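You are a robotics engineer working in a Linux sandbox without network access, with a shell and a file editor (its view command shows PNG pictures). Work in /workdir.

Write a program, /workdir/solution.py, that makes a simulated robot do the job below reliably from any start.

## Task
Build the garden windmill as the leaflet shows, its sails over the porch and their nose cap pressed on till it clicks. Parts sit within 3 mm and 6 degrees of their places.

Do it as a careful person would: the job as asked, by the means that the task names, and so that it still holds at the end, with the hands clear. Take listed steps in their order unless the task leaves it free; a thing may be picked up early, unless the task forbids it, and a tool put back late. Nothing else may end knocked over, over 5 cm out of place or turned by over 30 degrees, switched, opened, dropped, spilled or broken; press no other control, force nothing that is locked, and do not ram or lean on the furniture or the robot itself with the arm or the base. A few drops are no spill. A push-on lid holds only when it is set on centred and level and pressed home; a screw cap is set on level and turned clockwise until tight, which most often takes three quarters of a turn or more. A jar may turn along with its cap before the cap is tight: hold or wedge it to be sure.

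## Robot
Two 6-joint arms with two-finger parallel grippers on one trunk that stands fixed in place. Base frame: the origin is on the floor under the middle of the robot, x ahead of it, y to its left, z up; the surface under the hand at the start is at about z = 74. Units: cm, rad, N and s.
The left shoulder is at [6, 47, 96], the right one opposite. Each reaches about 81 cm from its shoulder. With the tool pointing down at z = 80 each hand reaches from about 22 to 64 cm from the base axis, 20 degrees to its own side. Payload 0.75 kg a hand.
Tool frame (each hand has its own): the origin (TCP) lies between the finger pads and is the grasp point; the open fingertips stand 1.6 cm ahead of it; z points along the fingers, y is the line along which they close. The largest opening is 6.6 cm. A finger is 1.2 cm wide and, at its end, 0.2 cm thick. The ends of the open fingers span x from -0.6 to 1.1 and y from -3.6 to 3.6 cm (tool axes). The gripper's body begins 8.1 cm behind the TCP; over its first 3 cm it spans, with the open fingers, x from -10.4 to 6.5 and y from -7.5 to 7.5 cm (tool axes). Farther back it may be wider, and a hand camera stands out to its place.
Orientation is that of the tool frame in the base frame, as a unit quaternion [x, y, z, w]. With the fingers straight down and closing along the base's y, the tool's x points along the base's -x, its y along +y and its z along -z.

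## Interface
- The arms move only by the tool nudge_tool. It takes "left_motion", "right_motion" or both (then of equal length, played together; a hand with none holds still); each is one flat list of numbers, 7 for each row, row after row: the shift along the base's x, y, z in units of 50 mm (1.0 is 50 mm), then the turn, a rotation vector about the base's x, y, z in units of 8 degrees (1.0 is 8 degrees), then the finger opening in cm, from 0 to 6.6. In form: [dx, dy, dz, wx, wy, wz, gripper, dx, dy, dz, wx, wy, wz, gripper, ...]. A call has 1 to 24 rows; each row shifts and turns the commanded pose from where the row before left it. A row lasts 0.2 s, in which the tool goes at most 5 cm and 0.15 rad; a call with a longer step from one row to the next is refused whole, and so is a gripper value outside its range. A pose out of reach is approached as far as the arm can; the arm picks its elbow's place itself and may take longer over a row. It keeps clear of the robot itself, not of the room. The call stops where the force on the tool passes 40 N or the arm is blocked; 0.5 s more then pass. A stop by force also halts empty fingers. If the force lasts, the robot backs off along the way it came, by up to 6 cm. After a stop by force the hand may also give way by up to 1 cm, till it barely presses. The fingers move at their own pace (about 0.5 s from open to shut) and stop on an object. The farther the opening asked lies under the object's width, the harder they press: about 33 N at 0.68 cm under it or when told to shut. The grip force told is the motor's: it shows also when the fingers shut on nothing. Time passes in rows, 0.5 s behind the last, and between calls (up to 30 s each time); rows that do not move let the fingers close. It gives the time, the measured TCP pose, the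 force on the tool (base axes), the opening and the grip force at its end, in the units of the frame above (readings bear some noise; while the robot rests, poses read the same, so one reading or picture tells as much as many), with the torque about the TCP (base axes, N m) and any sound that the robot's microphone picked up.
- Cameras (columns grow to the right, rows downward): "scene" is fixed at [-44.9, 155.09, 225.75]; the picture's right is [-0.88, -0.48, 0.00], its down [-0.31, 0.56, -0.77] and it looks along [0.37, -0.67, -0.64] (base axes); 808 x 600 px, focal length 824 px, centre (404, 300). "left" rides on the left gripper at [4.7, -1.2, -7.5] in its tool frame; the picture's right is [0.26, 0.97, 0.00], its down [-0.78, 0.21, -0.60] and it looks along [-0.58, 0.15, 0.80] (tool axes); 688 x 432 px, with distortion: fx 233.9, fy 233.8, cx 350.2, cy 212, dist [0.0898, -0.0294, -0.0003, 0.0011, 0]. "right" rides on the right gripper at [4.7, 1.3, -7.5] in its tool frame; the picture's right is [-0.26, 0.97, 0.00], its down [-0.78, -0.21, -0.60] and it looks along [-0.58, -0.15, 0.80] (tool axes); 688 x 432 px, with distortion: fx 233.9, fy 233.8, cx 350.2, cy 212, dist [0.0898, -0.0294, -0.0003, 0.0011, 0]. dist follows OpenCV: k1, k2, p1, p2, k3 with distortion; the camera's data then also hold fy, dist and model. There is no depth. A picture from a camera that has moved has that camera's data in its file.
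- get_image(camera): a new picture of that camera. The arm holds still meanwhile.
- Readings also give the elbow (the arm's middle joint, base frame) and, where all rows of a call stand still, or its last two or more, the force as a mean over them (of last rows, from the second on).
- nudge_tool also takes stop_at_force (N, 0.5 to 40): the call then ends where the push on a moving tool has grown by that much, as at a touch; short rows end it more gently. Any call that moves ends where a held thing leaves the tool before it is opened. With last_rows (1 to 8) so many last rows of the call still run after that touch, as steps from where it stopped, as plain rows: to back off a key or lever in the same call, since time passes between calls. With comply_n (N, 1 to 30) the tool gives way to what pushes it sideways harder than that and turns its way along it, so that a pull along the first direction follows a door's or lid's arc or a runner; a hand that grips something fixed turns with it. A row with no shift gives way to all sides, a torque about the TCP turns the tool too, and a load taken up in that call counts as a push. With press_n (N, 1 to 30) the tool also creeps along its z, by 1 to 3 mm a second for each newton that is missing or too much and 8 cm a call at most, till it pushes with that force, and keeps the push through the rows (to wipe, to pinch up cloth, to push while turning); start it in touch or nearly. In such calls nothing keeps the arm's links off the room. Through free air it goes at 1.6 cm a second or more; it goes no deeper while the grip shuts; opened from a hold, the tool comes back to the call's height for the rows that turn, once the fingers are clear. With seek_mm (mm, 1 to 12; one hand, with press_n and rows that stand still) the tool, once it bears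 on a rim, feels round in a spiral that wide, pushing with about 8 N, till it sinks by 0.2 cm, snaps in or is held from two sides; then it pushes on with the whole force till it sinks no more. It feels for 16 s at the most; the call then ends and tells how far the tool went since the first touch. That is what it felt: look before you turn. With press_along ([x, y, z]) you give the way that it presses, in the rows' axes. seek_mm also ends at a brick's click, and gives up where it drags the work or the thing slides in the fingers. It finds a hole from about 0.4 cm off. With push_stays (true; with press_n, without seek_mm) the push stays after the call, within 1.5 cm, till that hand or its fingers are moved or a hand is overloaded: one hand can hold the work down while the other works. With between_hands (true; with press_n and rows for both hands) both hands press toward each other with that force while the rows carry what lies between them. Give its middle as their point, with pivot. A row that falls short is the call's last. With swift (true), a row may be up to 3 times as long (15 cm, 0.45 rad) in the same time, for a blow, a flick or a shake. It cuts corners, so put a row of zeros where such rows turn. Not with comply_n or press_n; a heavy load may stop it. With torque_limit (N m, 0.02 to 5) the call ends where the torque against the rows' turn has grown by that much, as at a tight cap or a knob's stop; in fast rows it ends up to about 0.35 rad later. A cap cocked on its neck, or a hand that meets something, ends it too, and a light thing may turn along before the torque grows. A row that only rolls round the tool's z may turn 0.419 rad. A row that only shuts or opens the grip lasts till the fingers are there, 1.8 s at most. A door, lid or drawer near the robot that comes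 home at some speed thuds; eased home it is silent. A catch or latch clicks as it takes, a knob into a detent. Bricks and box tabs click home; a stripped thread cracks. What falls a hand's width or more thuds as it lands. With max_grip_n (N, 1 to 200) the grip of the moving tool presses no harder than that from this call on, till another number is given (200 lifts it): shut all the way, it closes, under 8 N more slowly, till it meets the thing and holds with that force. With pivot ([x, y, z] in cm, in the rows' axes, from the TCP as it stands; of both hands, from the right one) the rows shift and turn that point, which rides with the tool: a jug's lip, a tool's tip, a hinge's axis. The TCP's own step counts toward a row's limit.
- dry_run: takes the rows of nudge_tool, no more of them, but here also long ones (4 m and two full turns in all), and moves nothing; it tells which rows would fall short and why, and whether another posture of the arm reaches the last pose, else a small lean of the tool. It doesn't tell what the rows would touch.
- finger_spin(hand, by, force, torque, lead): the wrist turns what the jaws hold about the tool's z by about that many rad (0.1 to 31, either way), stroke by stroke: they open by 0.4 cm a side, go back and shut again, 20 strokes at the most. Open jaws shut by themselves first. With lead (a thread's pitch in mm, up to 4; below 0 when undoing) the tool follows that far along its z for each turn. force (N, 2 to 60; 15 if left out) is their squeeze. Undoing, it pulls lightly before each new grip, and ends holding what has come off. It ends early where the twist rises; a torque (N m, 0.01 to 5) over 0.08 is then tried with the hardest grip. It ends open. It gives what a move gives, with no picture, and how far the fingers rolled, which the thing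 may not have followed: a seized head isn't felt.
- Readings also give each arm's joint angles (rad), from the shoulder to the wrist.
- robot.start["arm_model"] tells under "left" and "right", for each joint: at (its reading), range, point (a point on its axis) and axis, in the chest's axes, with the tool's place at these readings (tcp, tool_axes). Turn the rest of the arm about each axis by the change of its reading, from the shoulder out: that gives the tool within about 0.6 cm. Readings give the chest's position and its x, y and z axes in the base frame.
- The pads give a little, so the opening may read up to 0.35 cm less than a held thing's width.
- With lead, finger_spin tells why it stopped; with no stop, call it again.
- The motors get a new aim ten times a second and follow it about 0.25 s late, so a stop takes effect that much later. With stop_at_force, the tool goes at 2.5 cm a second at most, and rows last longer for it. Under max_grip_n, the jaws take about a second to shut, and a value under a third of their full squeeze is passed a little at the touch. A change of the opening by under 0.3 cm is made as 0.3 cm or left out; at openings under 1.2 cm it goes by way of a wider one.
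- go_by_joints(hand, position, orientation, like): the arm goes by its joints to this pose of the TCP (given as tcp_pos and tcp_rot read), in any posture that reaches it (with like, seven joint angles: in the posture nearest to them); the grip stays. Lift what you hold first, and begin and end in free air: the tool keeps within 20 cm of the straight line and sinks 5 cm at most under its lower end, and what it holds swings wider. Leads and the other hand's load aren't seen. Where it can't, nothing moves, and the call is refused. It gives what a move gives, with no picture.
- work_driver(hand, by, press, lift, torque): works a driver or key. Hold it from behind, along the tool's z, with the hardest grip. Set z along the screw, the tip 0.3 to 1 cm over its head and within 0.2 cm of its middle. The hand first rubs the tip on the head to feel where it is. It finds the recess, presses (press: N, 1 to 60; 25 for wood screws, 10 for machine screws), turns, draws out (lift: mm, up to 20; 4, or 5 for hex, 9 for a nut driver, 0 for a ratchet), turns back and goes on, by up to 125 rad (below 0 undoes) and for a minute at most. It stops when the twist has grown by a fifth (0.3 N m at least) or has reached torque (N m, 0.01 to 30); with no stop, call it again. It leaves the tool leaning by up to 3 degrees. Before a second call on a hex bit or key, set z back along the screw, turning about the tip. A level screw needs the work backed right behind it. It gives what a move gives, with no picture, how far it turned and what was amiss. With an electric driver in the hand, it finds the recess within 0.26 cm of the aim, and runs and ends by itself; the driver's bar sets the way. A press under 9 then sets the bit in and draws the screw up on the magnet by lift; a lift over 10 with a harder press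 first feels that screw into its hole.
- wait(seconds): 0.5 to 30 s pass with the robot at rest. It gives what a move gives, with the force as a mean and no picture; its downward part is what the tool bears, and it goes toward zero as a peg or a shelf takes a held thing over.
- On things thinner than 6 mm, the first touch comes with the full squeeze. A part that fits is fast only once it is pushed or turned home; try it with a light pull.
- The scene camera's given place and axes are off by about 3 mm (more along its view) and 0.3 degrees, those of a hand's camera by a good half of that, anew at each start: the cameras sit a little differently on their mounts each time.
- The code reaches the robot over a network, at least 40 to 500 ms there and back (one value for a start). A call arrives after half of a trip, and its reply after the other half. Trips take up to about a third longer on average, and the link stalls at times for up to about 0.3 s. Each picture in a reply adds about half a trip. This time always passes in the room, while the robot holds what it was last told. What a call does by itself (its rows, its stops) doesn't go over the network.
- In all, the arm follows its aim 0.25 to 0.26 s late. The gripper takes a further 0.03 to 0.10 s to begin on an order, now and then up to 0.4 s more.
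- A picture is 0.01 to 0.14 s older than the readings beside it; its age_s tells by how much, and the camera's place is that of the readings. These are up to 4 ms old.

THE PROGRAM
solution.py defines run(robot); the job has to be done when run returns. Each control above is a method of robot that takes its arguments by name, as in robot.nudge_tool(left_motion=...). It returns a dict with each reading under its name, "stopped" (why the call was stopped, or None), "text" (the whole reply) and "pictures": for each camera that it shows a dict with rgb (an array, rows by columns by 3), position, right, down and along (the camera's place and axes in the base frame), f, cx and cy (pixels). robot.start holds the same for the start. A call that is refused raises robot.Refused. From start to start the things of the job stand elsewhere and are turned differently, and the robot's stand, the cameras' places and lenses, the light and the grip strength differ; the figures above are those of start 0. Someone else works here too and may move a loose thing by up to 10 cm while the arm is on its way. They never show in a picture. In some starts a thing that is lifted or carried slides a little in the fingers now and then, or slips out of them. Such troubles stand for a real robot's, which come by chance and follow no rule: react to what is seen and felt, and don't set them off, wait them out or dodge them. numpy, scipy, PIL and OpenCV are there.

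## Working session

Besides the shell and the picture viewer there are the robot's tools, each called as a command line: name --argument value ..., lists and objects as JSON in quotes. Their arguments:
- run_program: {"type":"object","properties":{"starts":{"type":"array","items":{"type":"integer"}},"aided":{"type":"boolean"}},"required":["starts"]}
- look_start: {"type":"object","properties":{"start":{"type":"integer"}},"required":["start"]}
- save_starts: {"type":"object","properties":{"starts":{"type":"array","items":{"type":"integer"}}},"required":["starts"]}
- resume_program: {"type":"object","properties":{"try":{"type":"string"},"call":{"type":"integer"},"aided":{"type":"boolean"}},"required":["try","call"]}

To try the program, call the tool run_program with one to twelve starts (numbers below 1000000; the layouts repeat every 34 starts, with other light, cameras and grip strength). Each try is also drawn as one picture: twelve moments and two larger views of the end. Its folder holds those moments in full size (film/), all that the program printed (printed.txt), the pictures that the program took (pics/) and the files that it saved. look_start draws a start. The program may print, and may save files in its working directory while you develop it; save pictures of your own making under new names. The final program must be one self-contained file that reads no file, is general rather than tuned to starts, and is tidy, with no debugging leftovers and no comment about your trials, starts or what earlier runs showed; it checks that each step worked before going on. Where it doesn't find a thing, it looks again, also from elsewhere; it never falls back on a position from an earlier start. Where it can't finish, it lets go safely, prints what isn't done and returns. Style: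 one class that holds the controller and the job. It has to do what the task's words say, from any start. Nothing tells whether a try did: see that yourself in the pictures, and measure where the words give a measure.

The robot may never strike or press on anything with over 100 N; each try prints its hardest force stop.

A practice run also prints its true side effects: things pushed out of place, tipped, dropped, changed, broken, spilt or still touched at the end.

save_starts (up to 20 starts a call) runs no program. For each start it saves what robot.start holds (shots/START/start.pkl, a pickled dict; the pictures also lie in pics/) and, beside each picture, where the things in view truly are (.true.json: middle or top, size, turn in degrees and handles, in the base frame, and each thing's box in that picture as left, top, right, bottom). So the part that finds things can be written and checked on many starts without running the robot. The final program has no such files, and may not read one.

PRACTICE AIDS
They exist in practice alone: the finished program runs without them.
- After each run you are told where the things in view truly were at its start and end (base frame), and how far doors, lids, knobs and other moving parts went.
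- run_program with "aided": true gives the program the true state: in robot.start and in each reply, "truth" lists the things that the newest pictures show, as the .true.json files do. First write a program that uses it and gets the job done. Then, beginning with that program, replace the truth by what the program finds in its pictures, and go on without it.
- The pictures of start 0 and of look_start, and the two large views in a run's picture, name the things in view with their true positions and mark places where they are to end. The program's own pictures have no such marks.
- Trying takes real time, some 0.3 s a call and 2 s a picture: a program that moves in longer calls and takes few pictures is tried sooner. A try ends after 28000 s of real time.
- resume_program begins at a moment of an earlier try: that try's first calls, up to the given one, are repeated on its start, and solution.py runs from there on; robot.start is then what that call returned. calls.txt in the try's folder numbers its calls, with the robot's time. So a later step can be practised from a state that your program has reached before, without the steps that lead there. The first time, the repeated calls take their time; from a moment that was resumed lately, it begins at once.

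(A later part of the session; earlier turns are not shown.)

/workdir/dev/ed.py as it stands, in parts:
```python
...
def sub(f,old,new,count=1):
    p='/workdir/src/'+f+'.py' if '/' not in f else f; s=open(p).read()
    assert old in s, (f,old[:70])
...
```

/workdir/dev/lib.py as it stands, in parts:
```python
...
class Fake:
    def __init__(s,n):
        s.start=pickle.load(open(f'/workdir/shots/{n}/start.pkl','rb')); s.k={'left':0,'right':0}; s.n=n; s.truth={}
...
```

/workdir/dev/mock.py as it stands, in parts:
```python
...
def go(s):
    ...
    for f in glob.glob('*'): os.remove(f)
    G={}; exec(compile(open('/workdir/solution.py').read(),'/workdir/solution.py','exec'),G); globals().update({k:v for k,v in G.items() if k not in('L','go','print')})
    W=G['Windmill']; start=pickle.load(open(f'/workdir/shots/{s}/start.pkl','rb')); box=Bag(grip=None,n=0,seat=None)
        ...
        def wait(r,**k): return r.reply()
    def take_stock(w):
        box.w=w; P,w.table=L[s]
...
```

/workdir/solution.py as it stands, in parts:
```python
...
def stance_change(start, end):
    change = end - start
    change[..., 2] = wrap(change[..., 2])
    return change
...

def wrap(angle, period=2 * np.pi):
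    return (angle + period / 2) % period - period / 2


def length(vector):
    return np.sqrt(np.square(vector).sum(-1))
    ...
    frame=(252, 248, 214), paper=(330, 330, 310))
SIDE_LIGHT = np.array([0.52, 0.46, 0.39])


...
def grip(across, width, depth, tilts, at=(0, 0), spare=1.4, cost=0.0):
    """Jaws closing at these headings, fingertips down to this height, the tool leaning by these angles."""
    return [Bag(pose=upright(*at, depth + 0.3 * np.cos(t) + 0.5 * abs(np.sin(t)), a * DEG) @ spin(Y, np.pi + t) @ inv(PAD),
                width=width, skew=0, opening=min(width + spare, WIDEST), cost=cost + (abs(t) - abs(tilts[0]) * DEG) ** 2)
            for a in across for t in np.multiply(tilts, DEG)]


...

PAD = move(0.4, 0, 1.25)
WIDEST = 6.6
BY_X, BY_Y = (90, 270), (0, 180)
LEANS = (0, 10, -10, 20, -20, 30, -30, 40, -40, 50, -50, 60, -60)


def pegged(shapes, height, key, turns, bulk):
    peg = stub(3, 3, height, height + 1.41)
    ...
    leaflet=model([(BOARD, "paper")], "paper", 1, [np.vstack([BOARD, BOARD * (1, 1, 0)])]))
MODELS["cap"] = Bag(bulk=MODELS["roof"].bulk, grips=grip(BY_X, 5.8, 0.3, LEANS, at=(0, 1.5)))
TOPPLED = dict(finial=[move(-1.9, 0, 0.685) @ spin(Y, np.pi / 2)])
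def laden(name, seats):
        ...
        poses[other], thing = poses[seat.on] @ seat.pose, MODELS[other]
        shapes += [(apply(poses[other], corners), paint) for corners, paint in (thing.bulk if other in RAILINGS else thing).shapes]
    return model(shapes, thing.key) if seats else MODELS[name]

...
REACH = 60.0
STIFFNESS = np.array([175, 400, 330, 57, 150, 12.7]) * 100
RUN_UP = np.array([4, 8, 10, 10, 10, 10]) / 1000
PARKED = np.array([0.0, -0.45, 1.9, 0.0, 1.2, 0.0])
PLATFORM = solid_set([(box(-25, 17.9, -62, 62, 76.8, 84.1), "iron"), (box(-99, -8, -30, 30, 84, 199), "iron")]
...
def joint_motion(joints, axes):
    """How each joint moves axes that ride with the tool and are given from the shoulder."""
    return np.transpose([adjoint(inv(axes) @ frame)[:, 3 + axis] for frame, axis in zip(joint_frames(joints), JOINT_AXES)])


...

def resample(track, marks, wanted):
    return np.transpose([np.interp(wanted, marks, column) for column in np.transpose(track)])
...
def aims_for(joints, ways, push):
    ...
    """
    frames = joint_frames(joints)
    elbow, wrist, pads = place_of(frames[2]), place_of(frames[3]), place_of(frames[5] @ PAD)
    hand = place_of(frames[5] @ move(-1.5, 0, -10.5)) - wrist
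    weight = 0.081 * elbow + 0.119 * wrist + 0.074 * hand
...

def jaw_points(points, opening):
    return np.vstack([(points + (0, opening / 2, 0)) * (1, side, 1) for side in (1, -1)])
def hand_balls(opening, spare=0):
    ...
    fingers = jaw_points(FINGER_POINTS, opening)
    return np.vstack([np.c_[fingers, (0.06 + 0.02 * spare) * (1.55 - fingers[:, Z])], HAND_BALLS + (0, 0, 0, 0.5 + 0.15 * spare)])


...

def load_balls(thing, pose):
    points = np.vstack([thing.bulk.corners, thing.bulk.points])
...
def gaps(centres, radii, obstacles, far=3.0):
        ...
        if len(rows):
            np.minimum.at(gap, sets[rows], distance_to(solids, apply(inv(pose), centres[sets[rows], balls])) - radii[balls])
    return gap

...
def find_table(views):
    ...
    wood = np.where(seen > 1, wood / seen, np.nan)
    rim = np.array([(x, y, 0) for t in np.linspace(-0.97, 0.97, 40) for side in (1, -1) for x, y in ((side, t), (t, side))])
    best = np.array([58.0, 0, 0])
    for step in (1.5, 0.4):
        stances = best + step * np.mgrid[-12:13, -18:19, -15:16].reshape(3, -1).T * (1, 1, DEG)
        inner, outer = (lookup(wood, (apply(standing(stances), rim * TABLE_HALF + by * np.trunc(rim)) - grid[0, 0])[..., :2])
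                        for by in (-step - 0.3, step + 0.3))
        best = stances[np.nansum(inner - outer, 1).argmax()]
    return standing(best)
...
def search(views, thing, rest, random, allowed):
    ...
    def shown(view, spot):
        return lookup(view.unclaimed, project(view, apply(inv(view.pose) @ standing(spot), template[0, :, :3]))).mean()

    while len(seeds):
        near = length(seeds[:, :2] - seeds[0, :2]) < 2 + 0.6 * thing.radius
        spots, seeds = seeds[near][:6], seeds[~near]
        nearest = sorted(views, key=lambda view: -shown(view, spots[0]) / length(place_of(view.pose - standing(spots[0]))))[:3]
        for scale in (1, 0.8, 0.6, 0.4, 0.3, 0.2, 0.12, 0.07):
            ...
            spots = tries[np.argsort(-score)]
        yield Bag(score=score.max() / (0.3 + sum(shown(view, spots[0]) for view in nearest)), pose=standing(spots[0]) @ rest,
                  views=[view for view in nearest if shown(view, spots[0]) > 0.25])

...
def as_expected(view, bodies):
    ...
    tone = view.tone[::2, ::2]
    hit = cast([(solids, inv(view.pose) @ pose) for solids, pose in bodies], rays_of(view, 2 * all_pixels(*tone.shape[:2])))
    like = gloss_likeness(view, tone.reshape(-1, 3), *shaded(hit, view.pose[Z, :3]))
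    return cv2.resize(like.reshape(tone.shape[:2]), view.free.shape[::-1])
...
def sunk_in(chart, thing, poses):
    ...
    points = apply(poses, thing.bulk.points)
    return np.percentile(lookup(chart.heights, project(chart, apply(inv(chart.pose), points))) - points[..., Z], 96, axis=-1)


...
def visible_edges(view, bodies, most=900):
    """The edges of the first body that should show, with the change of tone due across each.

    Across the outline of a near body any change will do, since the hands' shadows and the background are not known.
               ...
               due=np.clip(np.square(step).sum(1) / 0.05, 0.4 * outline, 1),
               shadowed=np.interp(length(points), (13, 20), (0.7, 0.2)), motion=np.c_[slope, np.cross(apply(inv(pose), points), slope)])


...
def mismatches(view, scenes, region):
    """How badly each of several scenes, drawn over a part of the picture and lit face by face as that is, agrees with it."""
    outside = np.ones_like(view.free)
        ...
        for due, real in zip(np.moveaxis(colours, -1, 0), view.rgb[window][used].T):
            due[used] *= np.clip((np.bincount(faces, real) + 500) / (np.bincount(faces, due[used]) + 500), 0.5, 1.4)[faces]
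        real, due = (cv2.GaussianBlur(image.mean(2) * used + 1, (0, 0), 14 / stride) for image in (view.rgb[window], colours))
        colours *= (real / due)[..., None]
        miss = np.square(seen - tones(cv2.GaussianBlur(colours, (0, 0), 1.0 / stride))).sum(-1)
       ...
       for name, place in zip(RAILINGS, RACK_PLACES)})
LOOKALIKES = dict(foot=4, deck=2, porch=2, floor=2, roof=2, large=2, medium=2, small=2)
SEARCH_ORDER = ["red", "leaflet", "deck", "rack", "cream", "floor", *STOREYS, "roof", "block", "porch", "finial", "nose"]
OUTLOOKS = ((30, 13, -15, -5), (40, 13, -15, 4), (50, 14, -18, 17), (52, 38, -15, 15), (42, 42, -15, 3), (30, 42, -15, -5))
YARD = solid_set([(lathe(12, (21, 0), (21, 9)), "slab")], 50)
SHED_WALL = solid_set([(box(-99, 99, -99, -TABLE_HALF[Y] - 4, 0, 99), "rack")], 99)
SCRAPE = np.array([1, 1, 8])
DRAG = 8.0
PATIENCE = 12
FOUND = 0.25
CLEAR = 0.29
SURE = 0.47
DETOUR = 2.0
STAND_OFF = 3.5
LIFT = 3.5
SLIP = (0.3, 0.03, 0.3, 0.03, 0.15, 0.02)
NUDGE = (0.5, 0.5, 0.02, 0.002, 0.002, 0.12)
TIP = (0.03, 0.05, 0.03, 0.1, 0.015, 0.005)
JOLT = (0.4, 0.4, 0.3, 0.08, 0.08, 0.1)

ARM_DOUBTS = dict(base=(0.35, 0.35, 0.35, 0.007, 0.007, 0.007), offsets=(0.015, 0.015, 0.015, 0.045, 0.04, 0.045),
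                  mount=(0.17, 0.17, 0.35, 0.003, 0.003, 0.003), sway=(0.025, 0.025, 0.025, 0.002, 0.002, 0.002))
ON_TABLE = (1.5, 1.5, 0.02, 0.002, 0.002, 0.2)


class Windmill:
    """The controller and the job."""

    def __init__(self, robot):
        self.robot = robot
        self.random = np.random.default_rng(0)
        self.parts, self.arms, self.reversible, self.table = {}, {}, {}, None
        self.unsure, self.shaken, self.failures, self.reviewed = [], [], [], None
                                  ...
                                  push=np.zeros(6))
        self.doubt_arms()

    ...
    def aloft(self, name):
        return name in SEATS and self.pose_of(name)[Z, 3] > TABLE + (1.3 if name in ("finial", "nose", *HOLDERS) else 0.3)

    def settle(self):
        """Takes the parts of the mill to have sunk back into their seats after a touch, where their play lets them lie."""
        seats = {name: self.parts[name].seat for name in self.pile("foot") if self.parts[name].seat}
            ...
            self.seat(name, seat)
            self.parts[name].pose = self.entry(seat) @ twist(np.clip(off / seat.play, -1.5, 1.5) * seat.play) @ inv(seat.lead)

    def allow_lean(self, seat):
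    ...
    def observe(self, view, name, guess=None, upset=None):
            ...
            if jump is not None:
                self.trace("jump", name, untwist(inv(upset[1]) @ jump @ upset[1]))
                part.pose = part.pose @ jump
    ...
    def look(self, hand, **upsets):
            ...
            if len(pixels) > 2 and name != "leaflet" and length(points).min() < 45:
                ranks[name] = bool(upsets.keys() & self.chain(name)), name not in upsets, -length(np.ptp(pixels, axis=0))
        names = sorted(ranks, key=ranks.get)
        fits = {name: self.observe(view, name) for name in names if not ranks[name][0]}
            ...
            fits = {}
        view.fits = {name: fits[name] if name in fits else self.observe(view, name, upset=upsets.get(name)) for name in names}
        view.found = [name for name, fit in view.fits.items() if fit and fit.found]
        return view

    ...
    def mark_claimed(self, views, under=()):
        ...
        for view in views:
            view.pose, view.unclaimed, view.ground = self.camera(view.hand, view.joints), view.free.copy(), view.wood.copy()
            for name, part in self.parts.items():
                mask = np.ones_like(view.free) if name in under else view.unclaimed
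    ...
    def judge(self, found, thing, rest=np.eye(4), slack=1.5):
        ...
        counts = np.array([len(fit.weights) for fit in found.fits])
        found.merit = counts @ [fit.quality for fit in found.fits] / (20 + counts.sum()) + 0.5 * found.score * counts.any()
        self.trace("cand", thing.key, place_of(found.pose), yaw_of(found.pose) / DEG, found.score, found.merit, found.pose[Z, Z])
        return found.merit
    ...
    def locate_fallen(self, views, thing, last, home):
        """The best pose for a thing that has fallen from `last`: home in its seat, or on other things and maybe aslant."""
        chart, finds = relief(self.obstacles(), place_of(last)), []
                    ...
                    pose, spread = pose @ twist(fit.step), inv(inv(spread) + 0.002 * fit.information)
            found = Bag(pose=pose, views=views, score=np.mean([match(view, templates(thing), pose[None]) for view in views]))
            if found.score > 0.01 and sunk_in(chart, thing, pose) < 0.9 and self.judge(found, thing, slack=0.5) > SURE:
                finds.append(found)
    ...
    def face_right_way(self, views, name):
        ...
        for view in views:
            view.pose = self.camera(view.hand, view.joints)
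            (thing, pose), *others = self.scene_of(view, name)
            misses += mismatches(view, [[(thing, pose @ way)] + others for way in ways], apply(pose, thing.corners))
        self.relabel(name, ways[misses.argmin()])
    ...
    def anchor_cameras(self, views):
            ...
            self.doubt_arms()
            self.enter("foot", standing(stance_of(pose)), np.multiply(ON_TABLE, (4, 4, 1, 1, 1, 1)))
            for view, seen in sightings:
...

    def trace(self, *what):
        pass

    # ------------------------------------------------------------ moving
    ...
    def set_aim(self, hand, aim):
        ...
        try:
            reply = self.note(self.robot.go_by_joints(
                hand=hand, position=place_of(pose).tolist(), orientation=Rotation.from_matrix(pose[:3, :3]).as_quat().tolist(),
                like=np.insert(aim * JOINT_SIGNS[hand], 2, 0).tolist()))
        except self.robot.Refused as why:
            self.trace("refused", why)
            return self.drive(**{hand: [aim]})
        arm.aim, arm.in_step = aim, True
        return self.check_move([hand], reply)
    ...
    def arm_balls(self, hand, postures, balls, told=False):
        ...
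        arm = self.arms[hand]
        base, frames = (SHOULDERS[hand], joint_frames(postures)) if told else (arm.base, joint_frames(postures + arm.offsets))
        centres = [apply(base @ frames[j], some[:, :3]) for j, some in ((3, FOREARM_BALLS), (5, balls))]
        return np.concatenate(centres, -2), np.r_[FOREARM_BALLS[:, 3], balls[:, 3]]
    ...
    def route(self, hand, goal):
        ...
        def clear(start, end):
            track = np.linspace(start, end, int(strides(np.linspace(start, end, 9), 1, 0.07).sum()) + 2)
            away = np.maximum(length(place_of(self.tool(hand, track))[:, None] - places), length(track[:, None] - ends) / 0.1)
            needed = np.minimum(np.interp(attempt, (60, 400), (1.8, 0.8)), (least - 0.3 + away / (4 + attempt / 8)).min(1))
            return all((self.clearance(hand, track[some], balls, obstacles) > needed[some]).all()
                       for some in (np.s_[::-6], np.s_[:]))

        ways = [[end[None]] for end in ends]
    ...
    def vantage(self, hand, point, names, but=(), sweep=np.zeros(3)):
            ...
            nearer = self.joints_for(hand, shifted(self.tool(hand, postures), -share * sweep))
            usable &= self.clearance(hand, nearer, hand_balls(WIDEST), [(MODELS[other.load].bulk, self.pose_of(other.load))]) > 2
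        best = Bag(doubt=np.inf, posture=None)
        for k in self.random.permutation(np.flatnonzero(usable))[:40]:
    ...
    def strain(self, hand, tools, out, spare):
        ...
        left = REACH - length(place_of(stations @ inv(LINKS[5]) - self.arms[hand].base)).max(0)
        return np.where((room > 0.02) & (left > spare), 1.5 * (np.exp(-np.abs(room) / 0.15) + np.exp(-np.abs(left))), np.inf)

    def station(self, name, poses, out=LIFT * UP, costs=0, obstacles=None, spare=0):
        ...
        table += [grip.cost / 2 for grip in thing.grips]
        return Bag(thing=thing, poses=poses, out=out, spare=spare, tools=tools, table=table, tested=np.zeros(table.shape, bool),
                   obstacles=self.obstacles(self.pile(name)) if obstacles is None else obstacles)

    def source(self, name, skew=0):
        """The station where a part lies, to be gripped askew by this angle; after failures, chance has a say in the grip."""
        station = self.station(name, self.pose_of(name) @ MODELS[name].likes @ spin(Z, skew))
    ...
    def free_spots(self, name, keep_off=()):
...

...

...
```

```bash
cd /workdir && cat > tmp/tidy1.py <<'E'
import sys,re; sys.path.insert(0,'dev')
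from ed import *
def doc(f,name,text):
    p='/workdir/src/'+f+'.py'; s=open(p).read()
    m=re.search(r'^( *)def %s\([^\n]*(?:\n[^\n]*)*?\):\n'%name,s,re.M); assert m,name
    assert not s[m.end():].lstrip().startswith('"""'),name
    open(p,'w').write(s[:m.end()]+m.group(1)+'    """'+text+'"""\n'+s[m.end():])

# ---- a
doc('a_geom','changed','A copy of a record with some fields replaced.')
doc('a_geom','shifted','A pose moved by a vector of the base frame.')
doc('a_geom','apply',"Points given in a pose's axes, in the axes that the pose is given in.")
sub('a_geom','''def wrap(angle, period=2 * np.pi):
    return (angle + period / 2) % period - period / 2


''','')
sub('a_geom','wrap(change[..., 2])','(change[..., 2] + np.pi) % (2 * np.pi) - np.pi')
# ---- b
sub('b_models','''    return [Bag(pose=upright(*at, depth + 0.3 * np.cos(t) + 0.5 * abs(np.sin(t)), a * DEG) @ spin(Y, np.pi + t) @ inv(PAD),
                width=width, skew=0, opening=min(width + spare, WIDEST), cost=cost + (abs(t) - abs(tilts[0]) * DEG) ** 2)
            for a in across for t in np.multiply(tilts, DEG)]
''','''    grips = []
    for heading in np.multiply(across, DEG):
        for tilt in np.multiply(tilts, DEG):
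            pads = upright(*at, depth + 0.3 * np.cos(tilt) + 0.5 * abs(np.sin(tilt)), heading) @ spin(Y, np.pi + tilt)
            grips.append(Bag(pose=pads @ inv(PAD), width=width, skew=0, opening=min(width + spare, WIDEST),
                             cost=cost + (abs(tilt) - abs(tilts[0]) * DEG) ** 2))
    return grips
''')
sub('b_models','''        shapes += [(apply(poses[other], corners), paint) for corners, paint in (thing.bulk if other in RAILINGS else thing).shapes]
''','''        solids = thing.bulk if other in RAILINGS else thing
        shapes += [(apply(poses[other], corners), paint) for corners, paint in solids.shapes]
''')
sub('b_models','''

PAD = move(0.4, 0, 1.25)
WIDEST = 6.6
BY_X, BY_Y = (90, 270), (0, 180)
LEANS = (0, 10, -10, 20, -20, 30, -30, 40, -40, 50, -50, 60, -60)
''','')
sub('b_models','''SIDE_LIGHT = np.array([0.52, 0.46, 0.39])
''','''SIDE_LIGHT = np.array([0.52, 0.46, 0.39])  # the light on an upright face, as a share of that on a level one
PAD = move(0.4, 0, 1.25)  # where the fingers touch what they hold, in the tool's axes
WIDEST = 6.6
BY_X, BY_Y = (90, 270), (0, 180)
LEANS = (0, 10, -10, 20, -20, 30, -30, 40, -40, 50, -50, 60, -60)
''')
doc('b_models','pegged','A part with a square peg on top, by which it is held.')
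sub('b_models','MODELS["cap"] = ','# The cap is the roof as it is held behind the finial, to steady the mill.\nMODELS["cap"] = ')
# ---- c
sub('c_arm','''    return np.transpose([adjoint(inv(axes) @ frame)[:, 3 + axis] for frame, axis in zip(joint_frames(joints), JOINT_AXES)])
''','''    frames = joint_frames(joints)
    return np.transpose([adjoint(inv(axes) @ frame)[:, 3 + axis] for frame, axis in zip(frames, JOINT_AXES)])
''')
sub('c_arm','''    return np.vstack([np.c_[fingers, (0.06 + 0.02 * spare) * (1.55 - fingers[:, Z])], HAND_BALLS + (0, 0, 0, 0.5 + 0.15 * spare)])
''','''    margins = (0.06 + 0.02 * spare) * (1.55 - fingers[:, Z])
    return np.vstack([np.c_[fingers, margins], HAND_BALLS + (0, 0, 0, 0.5 + 0.15 * spare)])
''')
sub('c_arm','''            np.minimum.at(gap, sets[rows], distance_to(solids, apply(inv(pose), centres[sets[rows], balls])) - radii[balls])
''','''            distances = distance_to(solids, apply(inv(pose), centres[sets[rows], balls]))
            np.minimum.at(gap, sets[rows], distances - radii[balls])
''')
sub('c_arm','12.7]) * 100\n','12.7]) * 100  # of the joints, in N cm for each rad\n')
sub('c_arm','10, 10]) / 1000\n','10, 10]) / 1000  # the least run over which a joint takes up its friction\n')
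doc('c_arm','jaw_points',"Points of one finger, put on both at this opening, in the tool's axes.")
doc('c_arm','load_balls','Points on and in a thing at this pose, as balls of no size.')
doc('c_arm','resample','A track whose rows lie at these marks, interpolated at others.')
# ---- d
sub('d_vision','''    rim = np.array([(x, y, 0) for t in np.linspace(-0.97, 0.97, 40) for side in (1, -1) for x, y in ((side, t), (t, side))])
''','''    rim = np.array([(x, y, 0) for share in np.linspace(-0.97, 0.97, 40) for side in (1, -1)
                    for x, y in ((side, share), (share, side))])
''')
sub('d_vision','''        inner, outer = (lookup(wood, (apply(standing(stances), rim * TABLE_HALF + by * np.trunc(rim)) - grid[0, 0])[..., :2])
                        for by in (-step - 0.3, step + 0.3))
''','''        rims = (apply(standing(stances), rim * TABLE_HALF + by * np.trunc(rim)) for by in (-step - 0.3, step + 0.3))
        inner, outer = (lookup(wood, (points - grid[0, 0])[..., :2]) for points in rims)
''')
sub('d_vision','''        return lookup(view.unclaimed, project(view, apply(inv(view.pose) @ standing(spot), template[0, :, :3]))).mean()

''','''        return lookup(view.unclaimed, project(view, apply(inv(view.pose) @ standing(spot), template[0, :, :3]))).mean()

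    def size_in(view, spot):
        return shown(view, spot) / length(place_of(view.pose - standing(spot)))

''')
sub('d_vision','''-shown(view, spots[0]) / length(place_of(view.pose - standing(spots[0]))))[:3]''','''-size_in(view, spots[0]))[:3]''')
sub('d_vision','''for view in nearest)), pose=standing(spots[0]) @ rest,
                  views=''','''for view in nearest)),
                  pose=standing(spots[0]) @ rest, views=''')
sub('d_vision','''    hit = cast([(solids, inv(view.pose) @ pose) for solids, pose in bodies], rays_of(view, 2 * all_pixels(*tone.shape[:2])))
''','''    rays = rays_of(view, 2 * all_pixels(*tone.shape[:2]))
    hit = cast([(solids, inv(view.pose) @ pose) for solids, pose in bodies], rays)
''')
sub('d_vision','''    return np.percentile(lookup(chart.heights, project(chart, apply(inv(chart.pose), points))) - points[..., Z], 96, axis=-1)
''','''    heights = lookup(chart.heights, project(chart, apply(inv(chart.pose), points)))
    return np.percentile(heights - points[..., Z], 96, axis=-1)
''')
sub('d_vision','''(0.7, 0.2)), motion=''','''(0.7, 0.2)),
               motion=''')
sub('d_vision','''"""The edges of the first body that should show, with the change of tone due across each.
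''','''"""At most so many points on the edges of the first body that should show, with the change of tone due there.
''')
sub('d_vision','"""How badly each of several scenes, drawn over a part of the picture and lit face by face as that is, agrees with it."""',
 '"""How badly each of several scenes, drawn over a region of the picture and lit as that is, agrees with it."""')
sub('d_vision','''            due[used] *= np.clip((np.bincount(faces, real) + 500) / (np.bincount(faces, due[used]) + 500), 0.5, 1.4)[faces]
        real, due = (cv2.GaussianBlur(image.mean(2) * used + 1, (0, 0), 14 / stride) for image in (view.rgb[window], colours))
''','''            gains = (np.bincount(faces, real) + 500) / (np.bincount(faces, due[used]) + 500)
            due[used] *= np.clip(gains, 0.5, 1.4)[faces]
        real, due = (cv2.GaussianBlur(image.mean(2) * used + 1, (0, 0), 14 / stride)
                     for image in (view.rgb[window], colours))
''')
doc('d_vision','project',"The pixels of points given in the camera's axes.")
doc('d_vision','lookup',"An image's values at these pixels; zero outside it.")
# ---- e
sub('e_belief','''LOOKALIKES = dict(''','''# Parts that look nearly the same turned so many ways.\nLOOKALIKES = dict(''')
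sub('e_belief','''"roof", "block", "porch", "finial", "nose"]
OUTLOOKS = ((30, 13, -15, -5), (40, 13, -15, 4), (50, 14, -18, 17), (52, 38, -15, 15), (42, 42, -15, 3), (30, 42, -15, -5))
YARD = solid_set([(lathe(12, (21, 0), (21, 9)), "slab")], 50)
''','''"roof", "block",
                "porch", "finial", "nose"]
# Where the left hand overlooks the table: x, y, heading and pitch. The right hand mirrors it.
OUTLOOKS = ((30, 13, -15, -5), (40, 13, -15, 4), (50, 14, -18, 17),
            (52, 38, -15, 15), (42, 42, -15, 3), (30, 42, -15, -5))
YARD = solid_set([(lathe(12, (21, 0), (21, 9)), "slab")], 50)  # the room that is kept free round the foot
''')
sub('e_belief','''SCRAPE = np.array([1, 1, 8])
DRAG = 8.0
PATIENCE = 12
FOUND = 0.25
CLEAR = 0.29
SURE = 0.47
DETOUR = 2.0
STAND_OFF = 3.5
LIFT = 3.5
SLIP = (0.3, 0.03, 0.3, 0.03, 0.15, 0.02)
NUDGE = (0.5, 0.5, 0.02, 0.002, 0.002, 0.12)
TIP = (0.03, 0.05, 0.03, 0.1, 0.015, 0.005)
JOLT = (0.4, 0.4, 0.3, 0.08, 0.08, 0.1)

ARM_DOUBTS = dict(base=(0.35, 0.35, 0.35, 0.007, 0.007, 0.007), offsets=(0.015, 0.015, 0.015, 0.045, 0.04, 0.045),
                  mount=(0.17, 0.17, 0.35, 0.003, 0.003, 0.003), sway=(0.025, 0.025, 0.025, 0.002, 0.002, 0.002))
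ON_TABLE = (1.5, 1.5, 0.02, 0.002, 0.002, 0.2)
''','''
SCRAPE = np.array([1, 1, 8])  # how far the foot's sole slides for each unit of its x, y and yaw
DRAG = 8.0  # the push that slides the foot, in N
STAND_OFF = 3.5  # how far from a part the jaws come straight toward it
LIFT = 3.5
PATIENCE = 12  # failures at one step before the job is given up
FOUND, CLEAR = 0.25, 0.29  # the share of its edges by which a part counts as seen, and as seen clearly
SURE = 0.47  # the merit of a find that needs no second look
DETOUR = 2.0  # the cost of setting a part down on its way

# Spreads of a pose: along x, y and z, then about them.
SLIP = (0.3, 0.03, 0.3, 0.03, 0.15, 0.02)  # of a part that has slid in the fingers
NUDGE = (0.5, 0.5, 0.02, 0.002, 0.002, 0.12)  # of one that has been pushed over the table
TIP = (0.03, 0.05, 0.03, 0.1, 0.015, 0.005)  # of one that has tipped about an edge
JOLT = (0.4, 0.4, 0.3, 0.08, 0.08, 0.1)  # of one that has moved in any way
GLIMPSE = (6, 6, 0.02, 0.002, 0.002, 0.2)  # of one that has been seen before the arms are known
ARM_DOUBTS = dict(base=(0.35, 0.35, 0.35, 0.007, 0.007, 0.007), offsets=(0.015, 0.015, 0.015, 0.045, 0.04, 0.045),
                  mount=(0.17, 0.17, 0.35, 0.003, 0.003, 0.003), sway=(0.025, 0.025, 0.025, 0.002, 0.002, 0.002))
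''')
sub('e_belief','np.multiply(ON_TABLE, (4, 4, 1, 1, 1, 1))','GLIMPSE')
sub('e_belief','''    """The controller and the job."""
''','''    """The controller and the job.

    `parts` and `arms` hold what is believed. Each has slots of six errors in the covariance `doubt`. Things in `unsure`
    are looked for again, and those in `shaken` are looked over, before the work goes on.
    """
''')
sub('e_belief','''        return name in SEATS and self.pose_of(name)[Z, 3] > TABLE + (1.3 if name in ("finial", "nose", *HOLDERS) else 0.3)
''','''        """Whether a part is believed to be higher than it lies while it waits."""
        highest = 1.3 if name in ("finial", "nose", *HOLDERS) else 0.3
        return name in SEATS and self.pose_of(name)[Z, 3] > TABLE + highest
''')
sub('e_belief','"""Takes the parts of the mill to have sunk back into their seats after a touch, where their play lets them lie."""',
 '"""Takes the parts of the mill to have sunk back into their seats after a touch, each within its play."""')
sub('e_belief','''            self.parts[name].pose = self.entry(seat) @ twist(np.clip(off / seat.play, -1.5, 1.5) * seat.play) @ inv(seat.lead)
''','''            kept = np.clip(off / seat.play, -1.5, 1.5) * seat.play
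            self.parts[name].pose = self.entry(seat) @ twist(kept) @ inv(seat.lead)
''')
sub('e_belief','''                ranks[name] = bool(upsets.keys() & self.chain(name)), name not in upsets, -length(np.ptp(pixels, axis=0))
''','''                may_have_moved = bool(upsets.keys() & self.chain(name))
                ranks[name] = may_have_moved, name not in upsets, -length(np.ptp(pixels, axis=0))
''')
sub('e_belief','''        view.fits = {name: fits[name] if name in fits else self.observe(view, name, upset=upsets.get(name)) for name in names}
        view.found = [name for name, fit in view.fits.items() if fit and fit.found]
''','''        fits.update({name: self.observe(view, name, upset=upsets.get(name)) for name in names if name not in fits})
        view.fits, view.found = fits, [name for name, fit in fits.items() if fit and fit.found]
''')
sub('e_belief','''            view.pose, view.unclaimed, view.ground = self.camera(view.hand, view.joints), view.free.copy(), view.wood.copy()
''','''            view.pose = self.camera(view.hand, view.joints)
            view.unclaimed, view.ground = view.free.copy(), view.wood.copy()
''')
sub('e_belief','''        found.merit = counts @ [fit.quality for fit in found.fits] / (20 + counts.sum()) + 0.5 * found.score * counts.any()
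''','''        quality = counts @ [fit.quality for fit in found.fits] / (20 + counts.sum())
        found.merit = quality + 0.5 * found.score * counts.any()
''')
sub('e_belief','"""The best pose for a thing that has fallen from `last`: home in its seat, or on other things and maybe aslant."""',
 '"""The best pose for a thing that has fallen from `last`: home in its seat, or on other things."""')
sub('e_belief','''            found = Bag(pose=pose, views=views, score=np.mean([match(view, templates(thing), pose[None]) for view in views]))
            if found.score > 0.01 and''','''            score = np.mean([match(view, templates(thing), pose[None]) for view in views])
            found = Bag(pose=pose, views=views, score=score)
            if score > 0.01 and''')
doc('e_belief','doubt_arms','Takes the arms to be known no better than their readings tell.')
# ---- f
sub('f_motion','''        try:
            reply = self.note(self.robot.go_by_joints(
                hand=hand, position=place_of(pose).tolist(), orientation=Rotation.from_matrix(pose[:3, :3]).as_quat().tolist(),
                like=np.insert(aim * JOINT_SIGNS[hand], 2, 0).tolist()))
        except self.robot.Refused as why:
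            self.trace("refused", why)
''','''        turn, like = Rotation.from_matrix(pose[:3, :3]).as_quat(), np.insert(aim * JOINT_SIGNS[hand], 2, 0)
        try:
            reply = self.note(self.robot.go_by_joints(
                hand=hand, position=place_of(pose).tolist(), orientation=turn.tolist(), like=like.tolist()))
        except self.robot.Refused:
            self.trace("refused")
''')
doc('f_motion','aims',"The aims for these postures, with the hand's load and the push that it is to keep up.")
doc('f_motion','posture','The joint angles for a pose of the tool; raises if it is out of reach.')
# ---- g
sub('g_plan','''        base, frames = (SHOULDERS[hand], joint_frames(postures)) if told else (arm.base, joint_frames(postures + arm.offsets))
''','''        base, offsets = (SHOULDERS[hand], 0) if told else (arm.base, arm.offsets)
        frames = joint_frames(postures + offsets)
''')
sub('g_plan','''            away = np.maximum(length(place_of(self.tool(hand, track))[:, None] - places), length(track[:, None] - ends) / 0.1)
            needed = np.minimum(np.interp(attempt, (60, 400), (1.8, 0.8)), (least - 0.3 + away / (4 + attempt / 8)).min(1))
''','''            away = np.maximum(length(place_of(self.tool(hand, track))[:, None] - places),
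                              length(track[:, None] - ends) / 0.1)
            needed = np.minimum(np.interp(attempt, (60, 400), (1.8, 0.8)),
                                (least - 0.3 + away / (4 + attempt / 8)).min(1))
''')
sub('g_plan','''            usable &= self.clearance(hand, nearer, hand_balls(WIDEST), [(MODELS[other.load].bulk, self.pose_of(other.load))]) > 2
''','''            load = MODELS[other.load].bulk, self.pose_of(other.load)
            usable &= self.clearance(hand, nearer, hand_balls(WIDEST), [load]) > 2
''')
sub('g_plan','''        return np.where((room > 0.02) & (left > spare), 1.5 * (np.exp(-np.abs(room) / 0.15) + np.exp(-np.abs(left))), np.inf)
''','''        cost = 1.5 * (np.exp(-np.abs(room) / 0.15) + np.exp(-np.abs(left)))
        return np.where((room > 0.02) & (left > spare), cost, np.inf)
''')
sub('g_plan','''        return Bag(thing=thing, poses=poses, out=out, spare=spare, tools=tools, table=table, tested=np.zeros(table.shape, bool),
                   obstacles=self.obstacles(self.pile(name)) if obstacles is None else obstacles)
''','''        obstacles = self.obstacles(self.pile(name)) if obstacles is None else obstacles
        return Bag(thing=thing, poses=poses, out=out, spare=spare, tools=tools, table=table,
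                   tested=np.zeros(table.shape, bool), obstacles=obstacles)
''')
sub('g_plan','"""The station where a part lies, to be gripped askew by this angle; after failures, chance has a say in the grip."""',
 '"""The station where a part lies, to be gripped askew by this angle; after failures, other grips get a turn."""')
sub('g_plan','''            if any(self.clearance(hand, some, hand_balls(opening, station.spare), station.obstacles + own, True).min() < 0.1
                   for some, opening, own in tests):
''','''            rooms = (self.clearance(hand, some, hand_balls(opening, station.spare), station.obstacles + own, True)
                     for some, opening, own in tests)
            if any(room.min() < 0.1 for room in rooms):
''')
sub('g_plan','''            holders = [HOLDERS[name]] + [SEATS[other] for other in RAILINGS if name in RAILINGS and not self.mounted(other)]
            return self.goal(name, [changed(seat, pose=seat.pose @ like) for seat in holders for like in MODELS[name].likes])
''','''            slots = [SEATS[other] for other in RAILINGS if name in RAILINGS and not self.mounted(other)]
            return self.goal(name, [changed(seat, pose=seat.pose @ like)
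                                    for seat in [HOLDERS[name]] + slots for like in MODELS[name].likes])
''')
sub('g_plan','''        gap = gaps(centres, balls[:, 3], self.obstacles([name]) + [(YARD, pose) for pose in (self.pose_of("foot"), *keep_off)], 6)
''','''        yards = [(YARD, pose) for pose in (self.pose_of("foot"), *keep_off)]
        gap = gaps(centres, balls[:, 3], self.obstacles([name]) + yards, 6)
''')
sub('g_plan','''        costs = 2 * np.exp(rolls - gap[clear] / 2) + 0.01 * length(place_of(poses - self.pose_of(name))) + 2 * (1 - poses[:, Z, Z])
''','''        distances = length(place_of(poses - self.pose_of(name)))
        costs = 2 * np.exp(rolls - gap[clear] / 2) + 0.01 * distances + 2 * (1 - poses[:, Z, Z])
''')
doc('g_plan','travel','Takes an arm to a posture by a clear way.')
# ---- h
sub('h_job','''        views = []
        for x, y, heading, pitch in OUTLOOKS + self.random.uniform((-5, 0, -25, -8), (0, 4, 25, 0)) * bool(self.parts or self.failures):
''','''        views, again = [], bool(self.parts or self.failures)
        for x, y, heading, pitch in OUTLOOKS + self.random.uniform((-5, 0, -25, -8), (0, 4, 25, 0)) * again:
''')
sub('h_job','''                usable = (joint_room(postures) > 0) & (self.clearance(hand, postures, hand_balls(WIDEST), self.obstacles()) > 2)
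''','''                room = self.clearance(hand, postures, hand_balls(WIDEST), self.obstacles())
                usable = (joint_room(postures) > 0) & (room > 2)
''')
sub('h_job','''        views = [self.snap(hand) for hand in self.go_around(np.array([x, y, max(z - 5, TABLE)]))]
        return self.discover(views, name, lambda points: self.on_table(points) & (length(points[..., :2] - (x, y)) < 25),
                             self.aloft(name))
''','''        views = [self.snap(hand) for hand in self.go_around(np.array([x, y, max(z - 5, TABLE)]))]

        def near(points):
            return self.on_table(points) & (length(points[..., :2] - (x, y)) < 25)

        return self.discover(views, name, near, self.aloft(name))
''')
sub('h_job','"""Yields a hand whose camera looks at a place nearly along an axis, each time from another side and turned anew."""',
 '"""Yields a hand whose camera looks at a place nearly along an axis, each time from another side."""')
sub('h_job','"""Looks at a part from several sides; gives whether it is still there, and notes if it has risen from its seat."""',
 '"""Looks at a part from several sides; gives whether it is still there, and notes if it has left its seat."""')
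sub('h_job','''        return joint_room(posture) > -0.08 and self.clearance(hand, posture, hand_balls(arm.width), self.obstacles([arm.load]), True) > -0.3
''','''        room = self.clearance(hand, posture, hand_balls(arm.width), self.obstacles([arm.load]), True)
        return joint_room(posture) > -0.08 and room > -0.3
''')
sub('h_job','''            spot = np.r_[guesses[(fits_in(guesses[:, None] - guesses, 0.03) @ weights).argmax() * (attempt > 2)], height]
''','''            chances = fits_in(guesses[:, None] - guesses, 0.03) @ weights
            spot = np.r_[guesses[chances.argmax() if attempt > 2 else 0], height]
''')
sub('h_job','"""Pushes the hands toward each other along the shaft, ever harder, till the nose clicks or they have closed in by `give`."""',
 '"""Pushes the hands together along the shaft, ever harder, till the nose clicks or they have gone `give`."""')
sub('h_job','''        self.enter(name, self.seat_pose(seat), np.add(seat.play, (0.07, 0.07, 0.12, 0.02, 0.02, 0.02)), seat.on, seat.lead)
''','''        spread = np.add(seat.play, (0.07, 0.07, 0.12, 0.02, 0.02, 0.02))
        self.enter(name, self.seat_pose(seat), spread, seat.on, seat.lead)
''')
sub('h_job','''        plan = min(filter(None, self.backing(self.pose_of("roof"), self.obstacles())), key=lambda plan: plan.cost, default=None)
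''','''        plans = self.backing(self.pose_of("roof"), self.obstacles())
        plan = min(filter(None, plans), key=lambda plan: plan.cost, default=None)
''')
sub('h_job','''"""What is still to be mounted, in the leaflet's order; of the railings, the farthest from the rack come first."""''',
 '''"""What is still to be mounted, in the leaflet's order; the railings farthest from the rack come first."""''')
doc('h_job','take_stock','Finds the table and every thing on it, with a closer look at those that are in doubt.')
E
python tmp/tidy1.py && for f in src/*.py; do awk -v f=$(basename $f .py | cut -c1) 'length>120 && !/self.trace/{print f":"NR": "$0}' $f; done; grep -n "ON_TABLE\|wrap(" src/*.py dev/mock.py dev/debug.py dev/lib.py
cat > dev/final.py <<'E'
"""solution.py = src without traces"""
import glob,re,ast
s=''.join(open(f).read() for f in sorted(glob.glob('/workdir/src/*.py')))
s=re.sub(r'^ *self\.trace\(.*\n','',s,flags=re.M)
s=s.replace('''    def trace(self, *what):
        pass
''','')
s=re.sub(r'\n{3,}(    \S)',r'\n\n\1',s); s=re.sub(r'\n{4,}','\n\n\n',s); s=s.rstrip()+'\n'
assert 'self.trace' not in s and 'def trace' not in s
tree=ast.parse(s); open('/workdir/solution.py','w').write(s)
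# unused names
names=[n.id for n in ast.walk(tree) if isinstance(n,ast.Name) and isinstance(n.ctx,ast.Load)]+[n.attr for n in ast.walk(tree) if isinstance(n,ast.Attribute) and isinstance(n.ctx,ast.Load)]
for n in ast.walk(tree):
    if isinstance(n,ast.FunctionDef):
        if n.name not in names and n.name not in('run','__init__'): print('unused def',n.name)
        loads={m.id for m in ast.walk(n) if isinstance(m,ast.Name) and isinstance(m.ctx,ast.Load)}|{m.target.id for m in ast.walk(n) if isinstance(m,ast.AugAssign) and isinstance(m.target,ast.Name)}
        for v in {m.id for m in ast.walk(n) if isinstance(m,ast.Name) and isinstance(m.ctx,ast.Store)}|{a.arg for a in n.args.args}:
            if v not in loads and v not in('_','self'): print('unused local',n.name,v)
for n in tree.body:
    if isinstance(n,ast.Assign):
        for m in ast.walk(n.targets[0]):
            if isinstance(m,ast.Name) and m.id not in names: print('unused const',m.id)
stored={n.attr for n in ast.walk(tree) if isinstance(n,ast.Attribute) and isinstance(n.ctx,ast.Store)}|{k.arg for n in ast.walk(tree) if isinstance(n,ast.Call) and getattr(n.func,'id','')in('Bag','changed') for k in n.keywords if k.arg}
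print('unread fields',stored-set(names)); print(len(s.split('\n')),'lines, longest',max(map(len,s.split('\n'))))
E
python dev/final.py
```

```text
src/a_geom.py:82:    change[..., 2] = wrap(change[..., 2])
src/a_geom.py:106:def wrap(angle, period=2 * np.pi):
src/e_belief.py:65:ON_TABLE = (1.5, 1.5, 0.02, 0.002, 0.002, 0.2)
src/e_belief.py:463:            self.enter("foot", standing(stance_of(pose)), np.multiply(ON_TABLE, (4, 4, 1, 1, 1, 1)))
unread fields set()
2405 lines, longest 140Traceback (most recent call last):
  File "/workdir/tmp/tidy1.py", line 11, in <module>
    doc('a_geom','shifted','A pose moved by a vector of the base frame.')
    ~~~^^^^^^^^^^^^^^^^^^^^^^^^^^^^^^^^^^^^^^^^^^^^^^^^^^^^^^^^^^^^^^^^^^
  File "/workdir/tmp/tidy1.py", line 6, in doc
    assert not s[m.end():].lstrip().startswith('"""'),name
           ^^^^^^^^^^^^^^^^^^^^^^^^^^^^^^^^^^^^^^^^^^
AssertionError: shifted
```

```bash
cd /workdir && cp tmp/src055a/*.py src/ && python - <<'E'
s=open('tmp/tidy1.py').read()
s=s.replace('''re.search(r'^( *)def %s\\([^\\n]*(?:\\n[^\\n]*)*?\\):\\n'%name,s,re.M)''','''re.search(r'^( *)def %s\\(.*?\\):\\n'%name,s,re.M|re.S)''')
open('tmp/tidy1.py','w').write(s)
E
python tmp/tidy1.py && for f in src/*.py; do awk -v f=$(basename $f .py | cut -c1) 'length>120 && !/self.trace/{print f":"NR": "$0}' $f; done; grep -n "ON_TABLE\|wrap(" src/*.py dev/mock.py dev/debug.py dev/lib.py; python dev/final.py
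```

```text
unread fields set()
2464 lines, longest 120
```

```bash
cd /workdir && dev/mk.sh dev/debug.py dev/full.py; dev/mockall.sh 1 2 27 28; cat > tmp/t2.py <<'E'
exec(open('/workdir/dev/lib.py').read())
run='054_197'
w=resume(run,1214); w.random=np.random.default_rng(1)
calls=[int(f[-8:-4]) for f in sorted(glob.glob('/workdir/runs/054_start197/v*.jpg')) if 1214<int(f[-8:-4])<=1221]
views=[w.snap(feed(w,run,c)) for c in calls]
out=[]; Windmill.trace=lambda s,*a: out.append(a)
print(w.discover(views,'finial',w.on_table,True), len(out), [round(float(o[5]),4) for o in out[:6]])
w.face_right_way(views,'foot'); print(out[-1])
E
python tmp/t2.py; SRC=/workdir/tmp/src055a python tmp/t2.py
```

```text
1 calls 1102 81s carries 24 slides 4 missing [] [] 0
2 calls 1020 74s carries 22 slides 3 missing [] [] 0
27 calls 1056 67s carries 23 slides 3 missing [] [] 0
28 calls 969 71s carries 22 slides 1 missing [] [] 0
None 19 [0.0, 0.0, 0.0, 0.0, 0.0, 0.0]
('facing', 'foot', array([14.58,  0.  ,  1.8 ,  9.99]))
None 19 [0.0, 0.0, 0.0, 0.0, 0.0, 0.0]
('facing', 'foot', array([14.58,  0.  ,  1.8 ,  9.99]))
```

```bash
cd /workdir && rm -rf tmp/src055 && cp -r src tmp/src055 && grep -c BENT solution.py; df -h /workdir | tail -1
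```

```text
0
/dev/vda        252G   17G   65G  21% /
```

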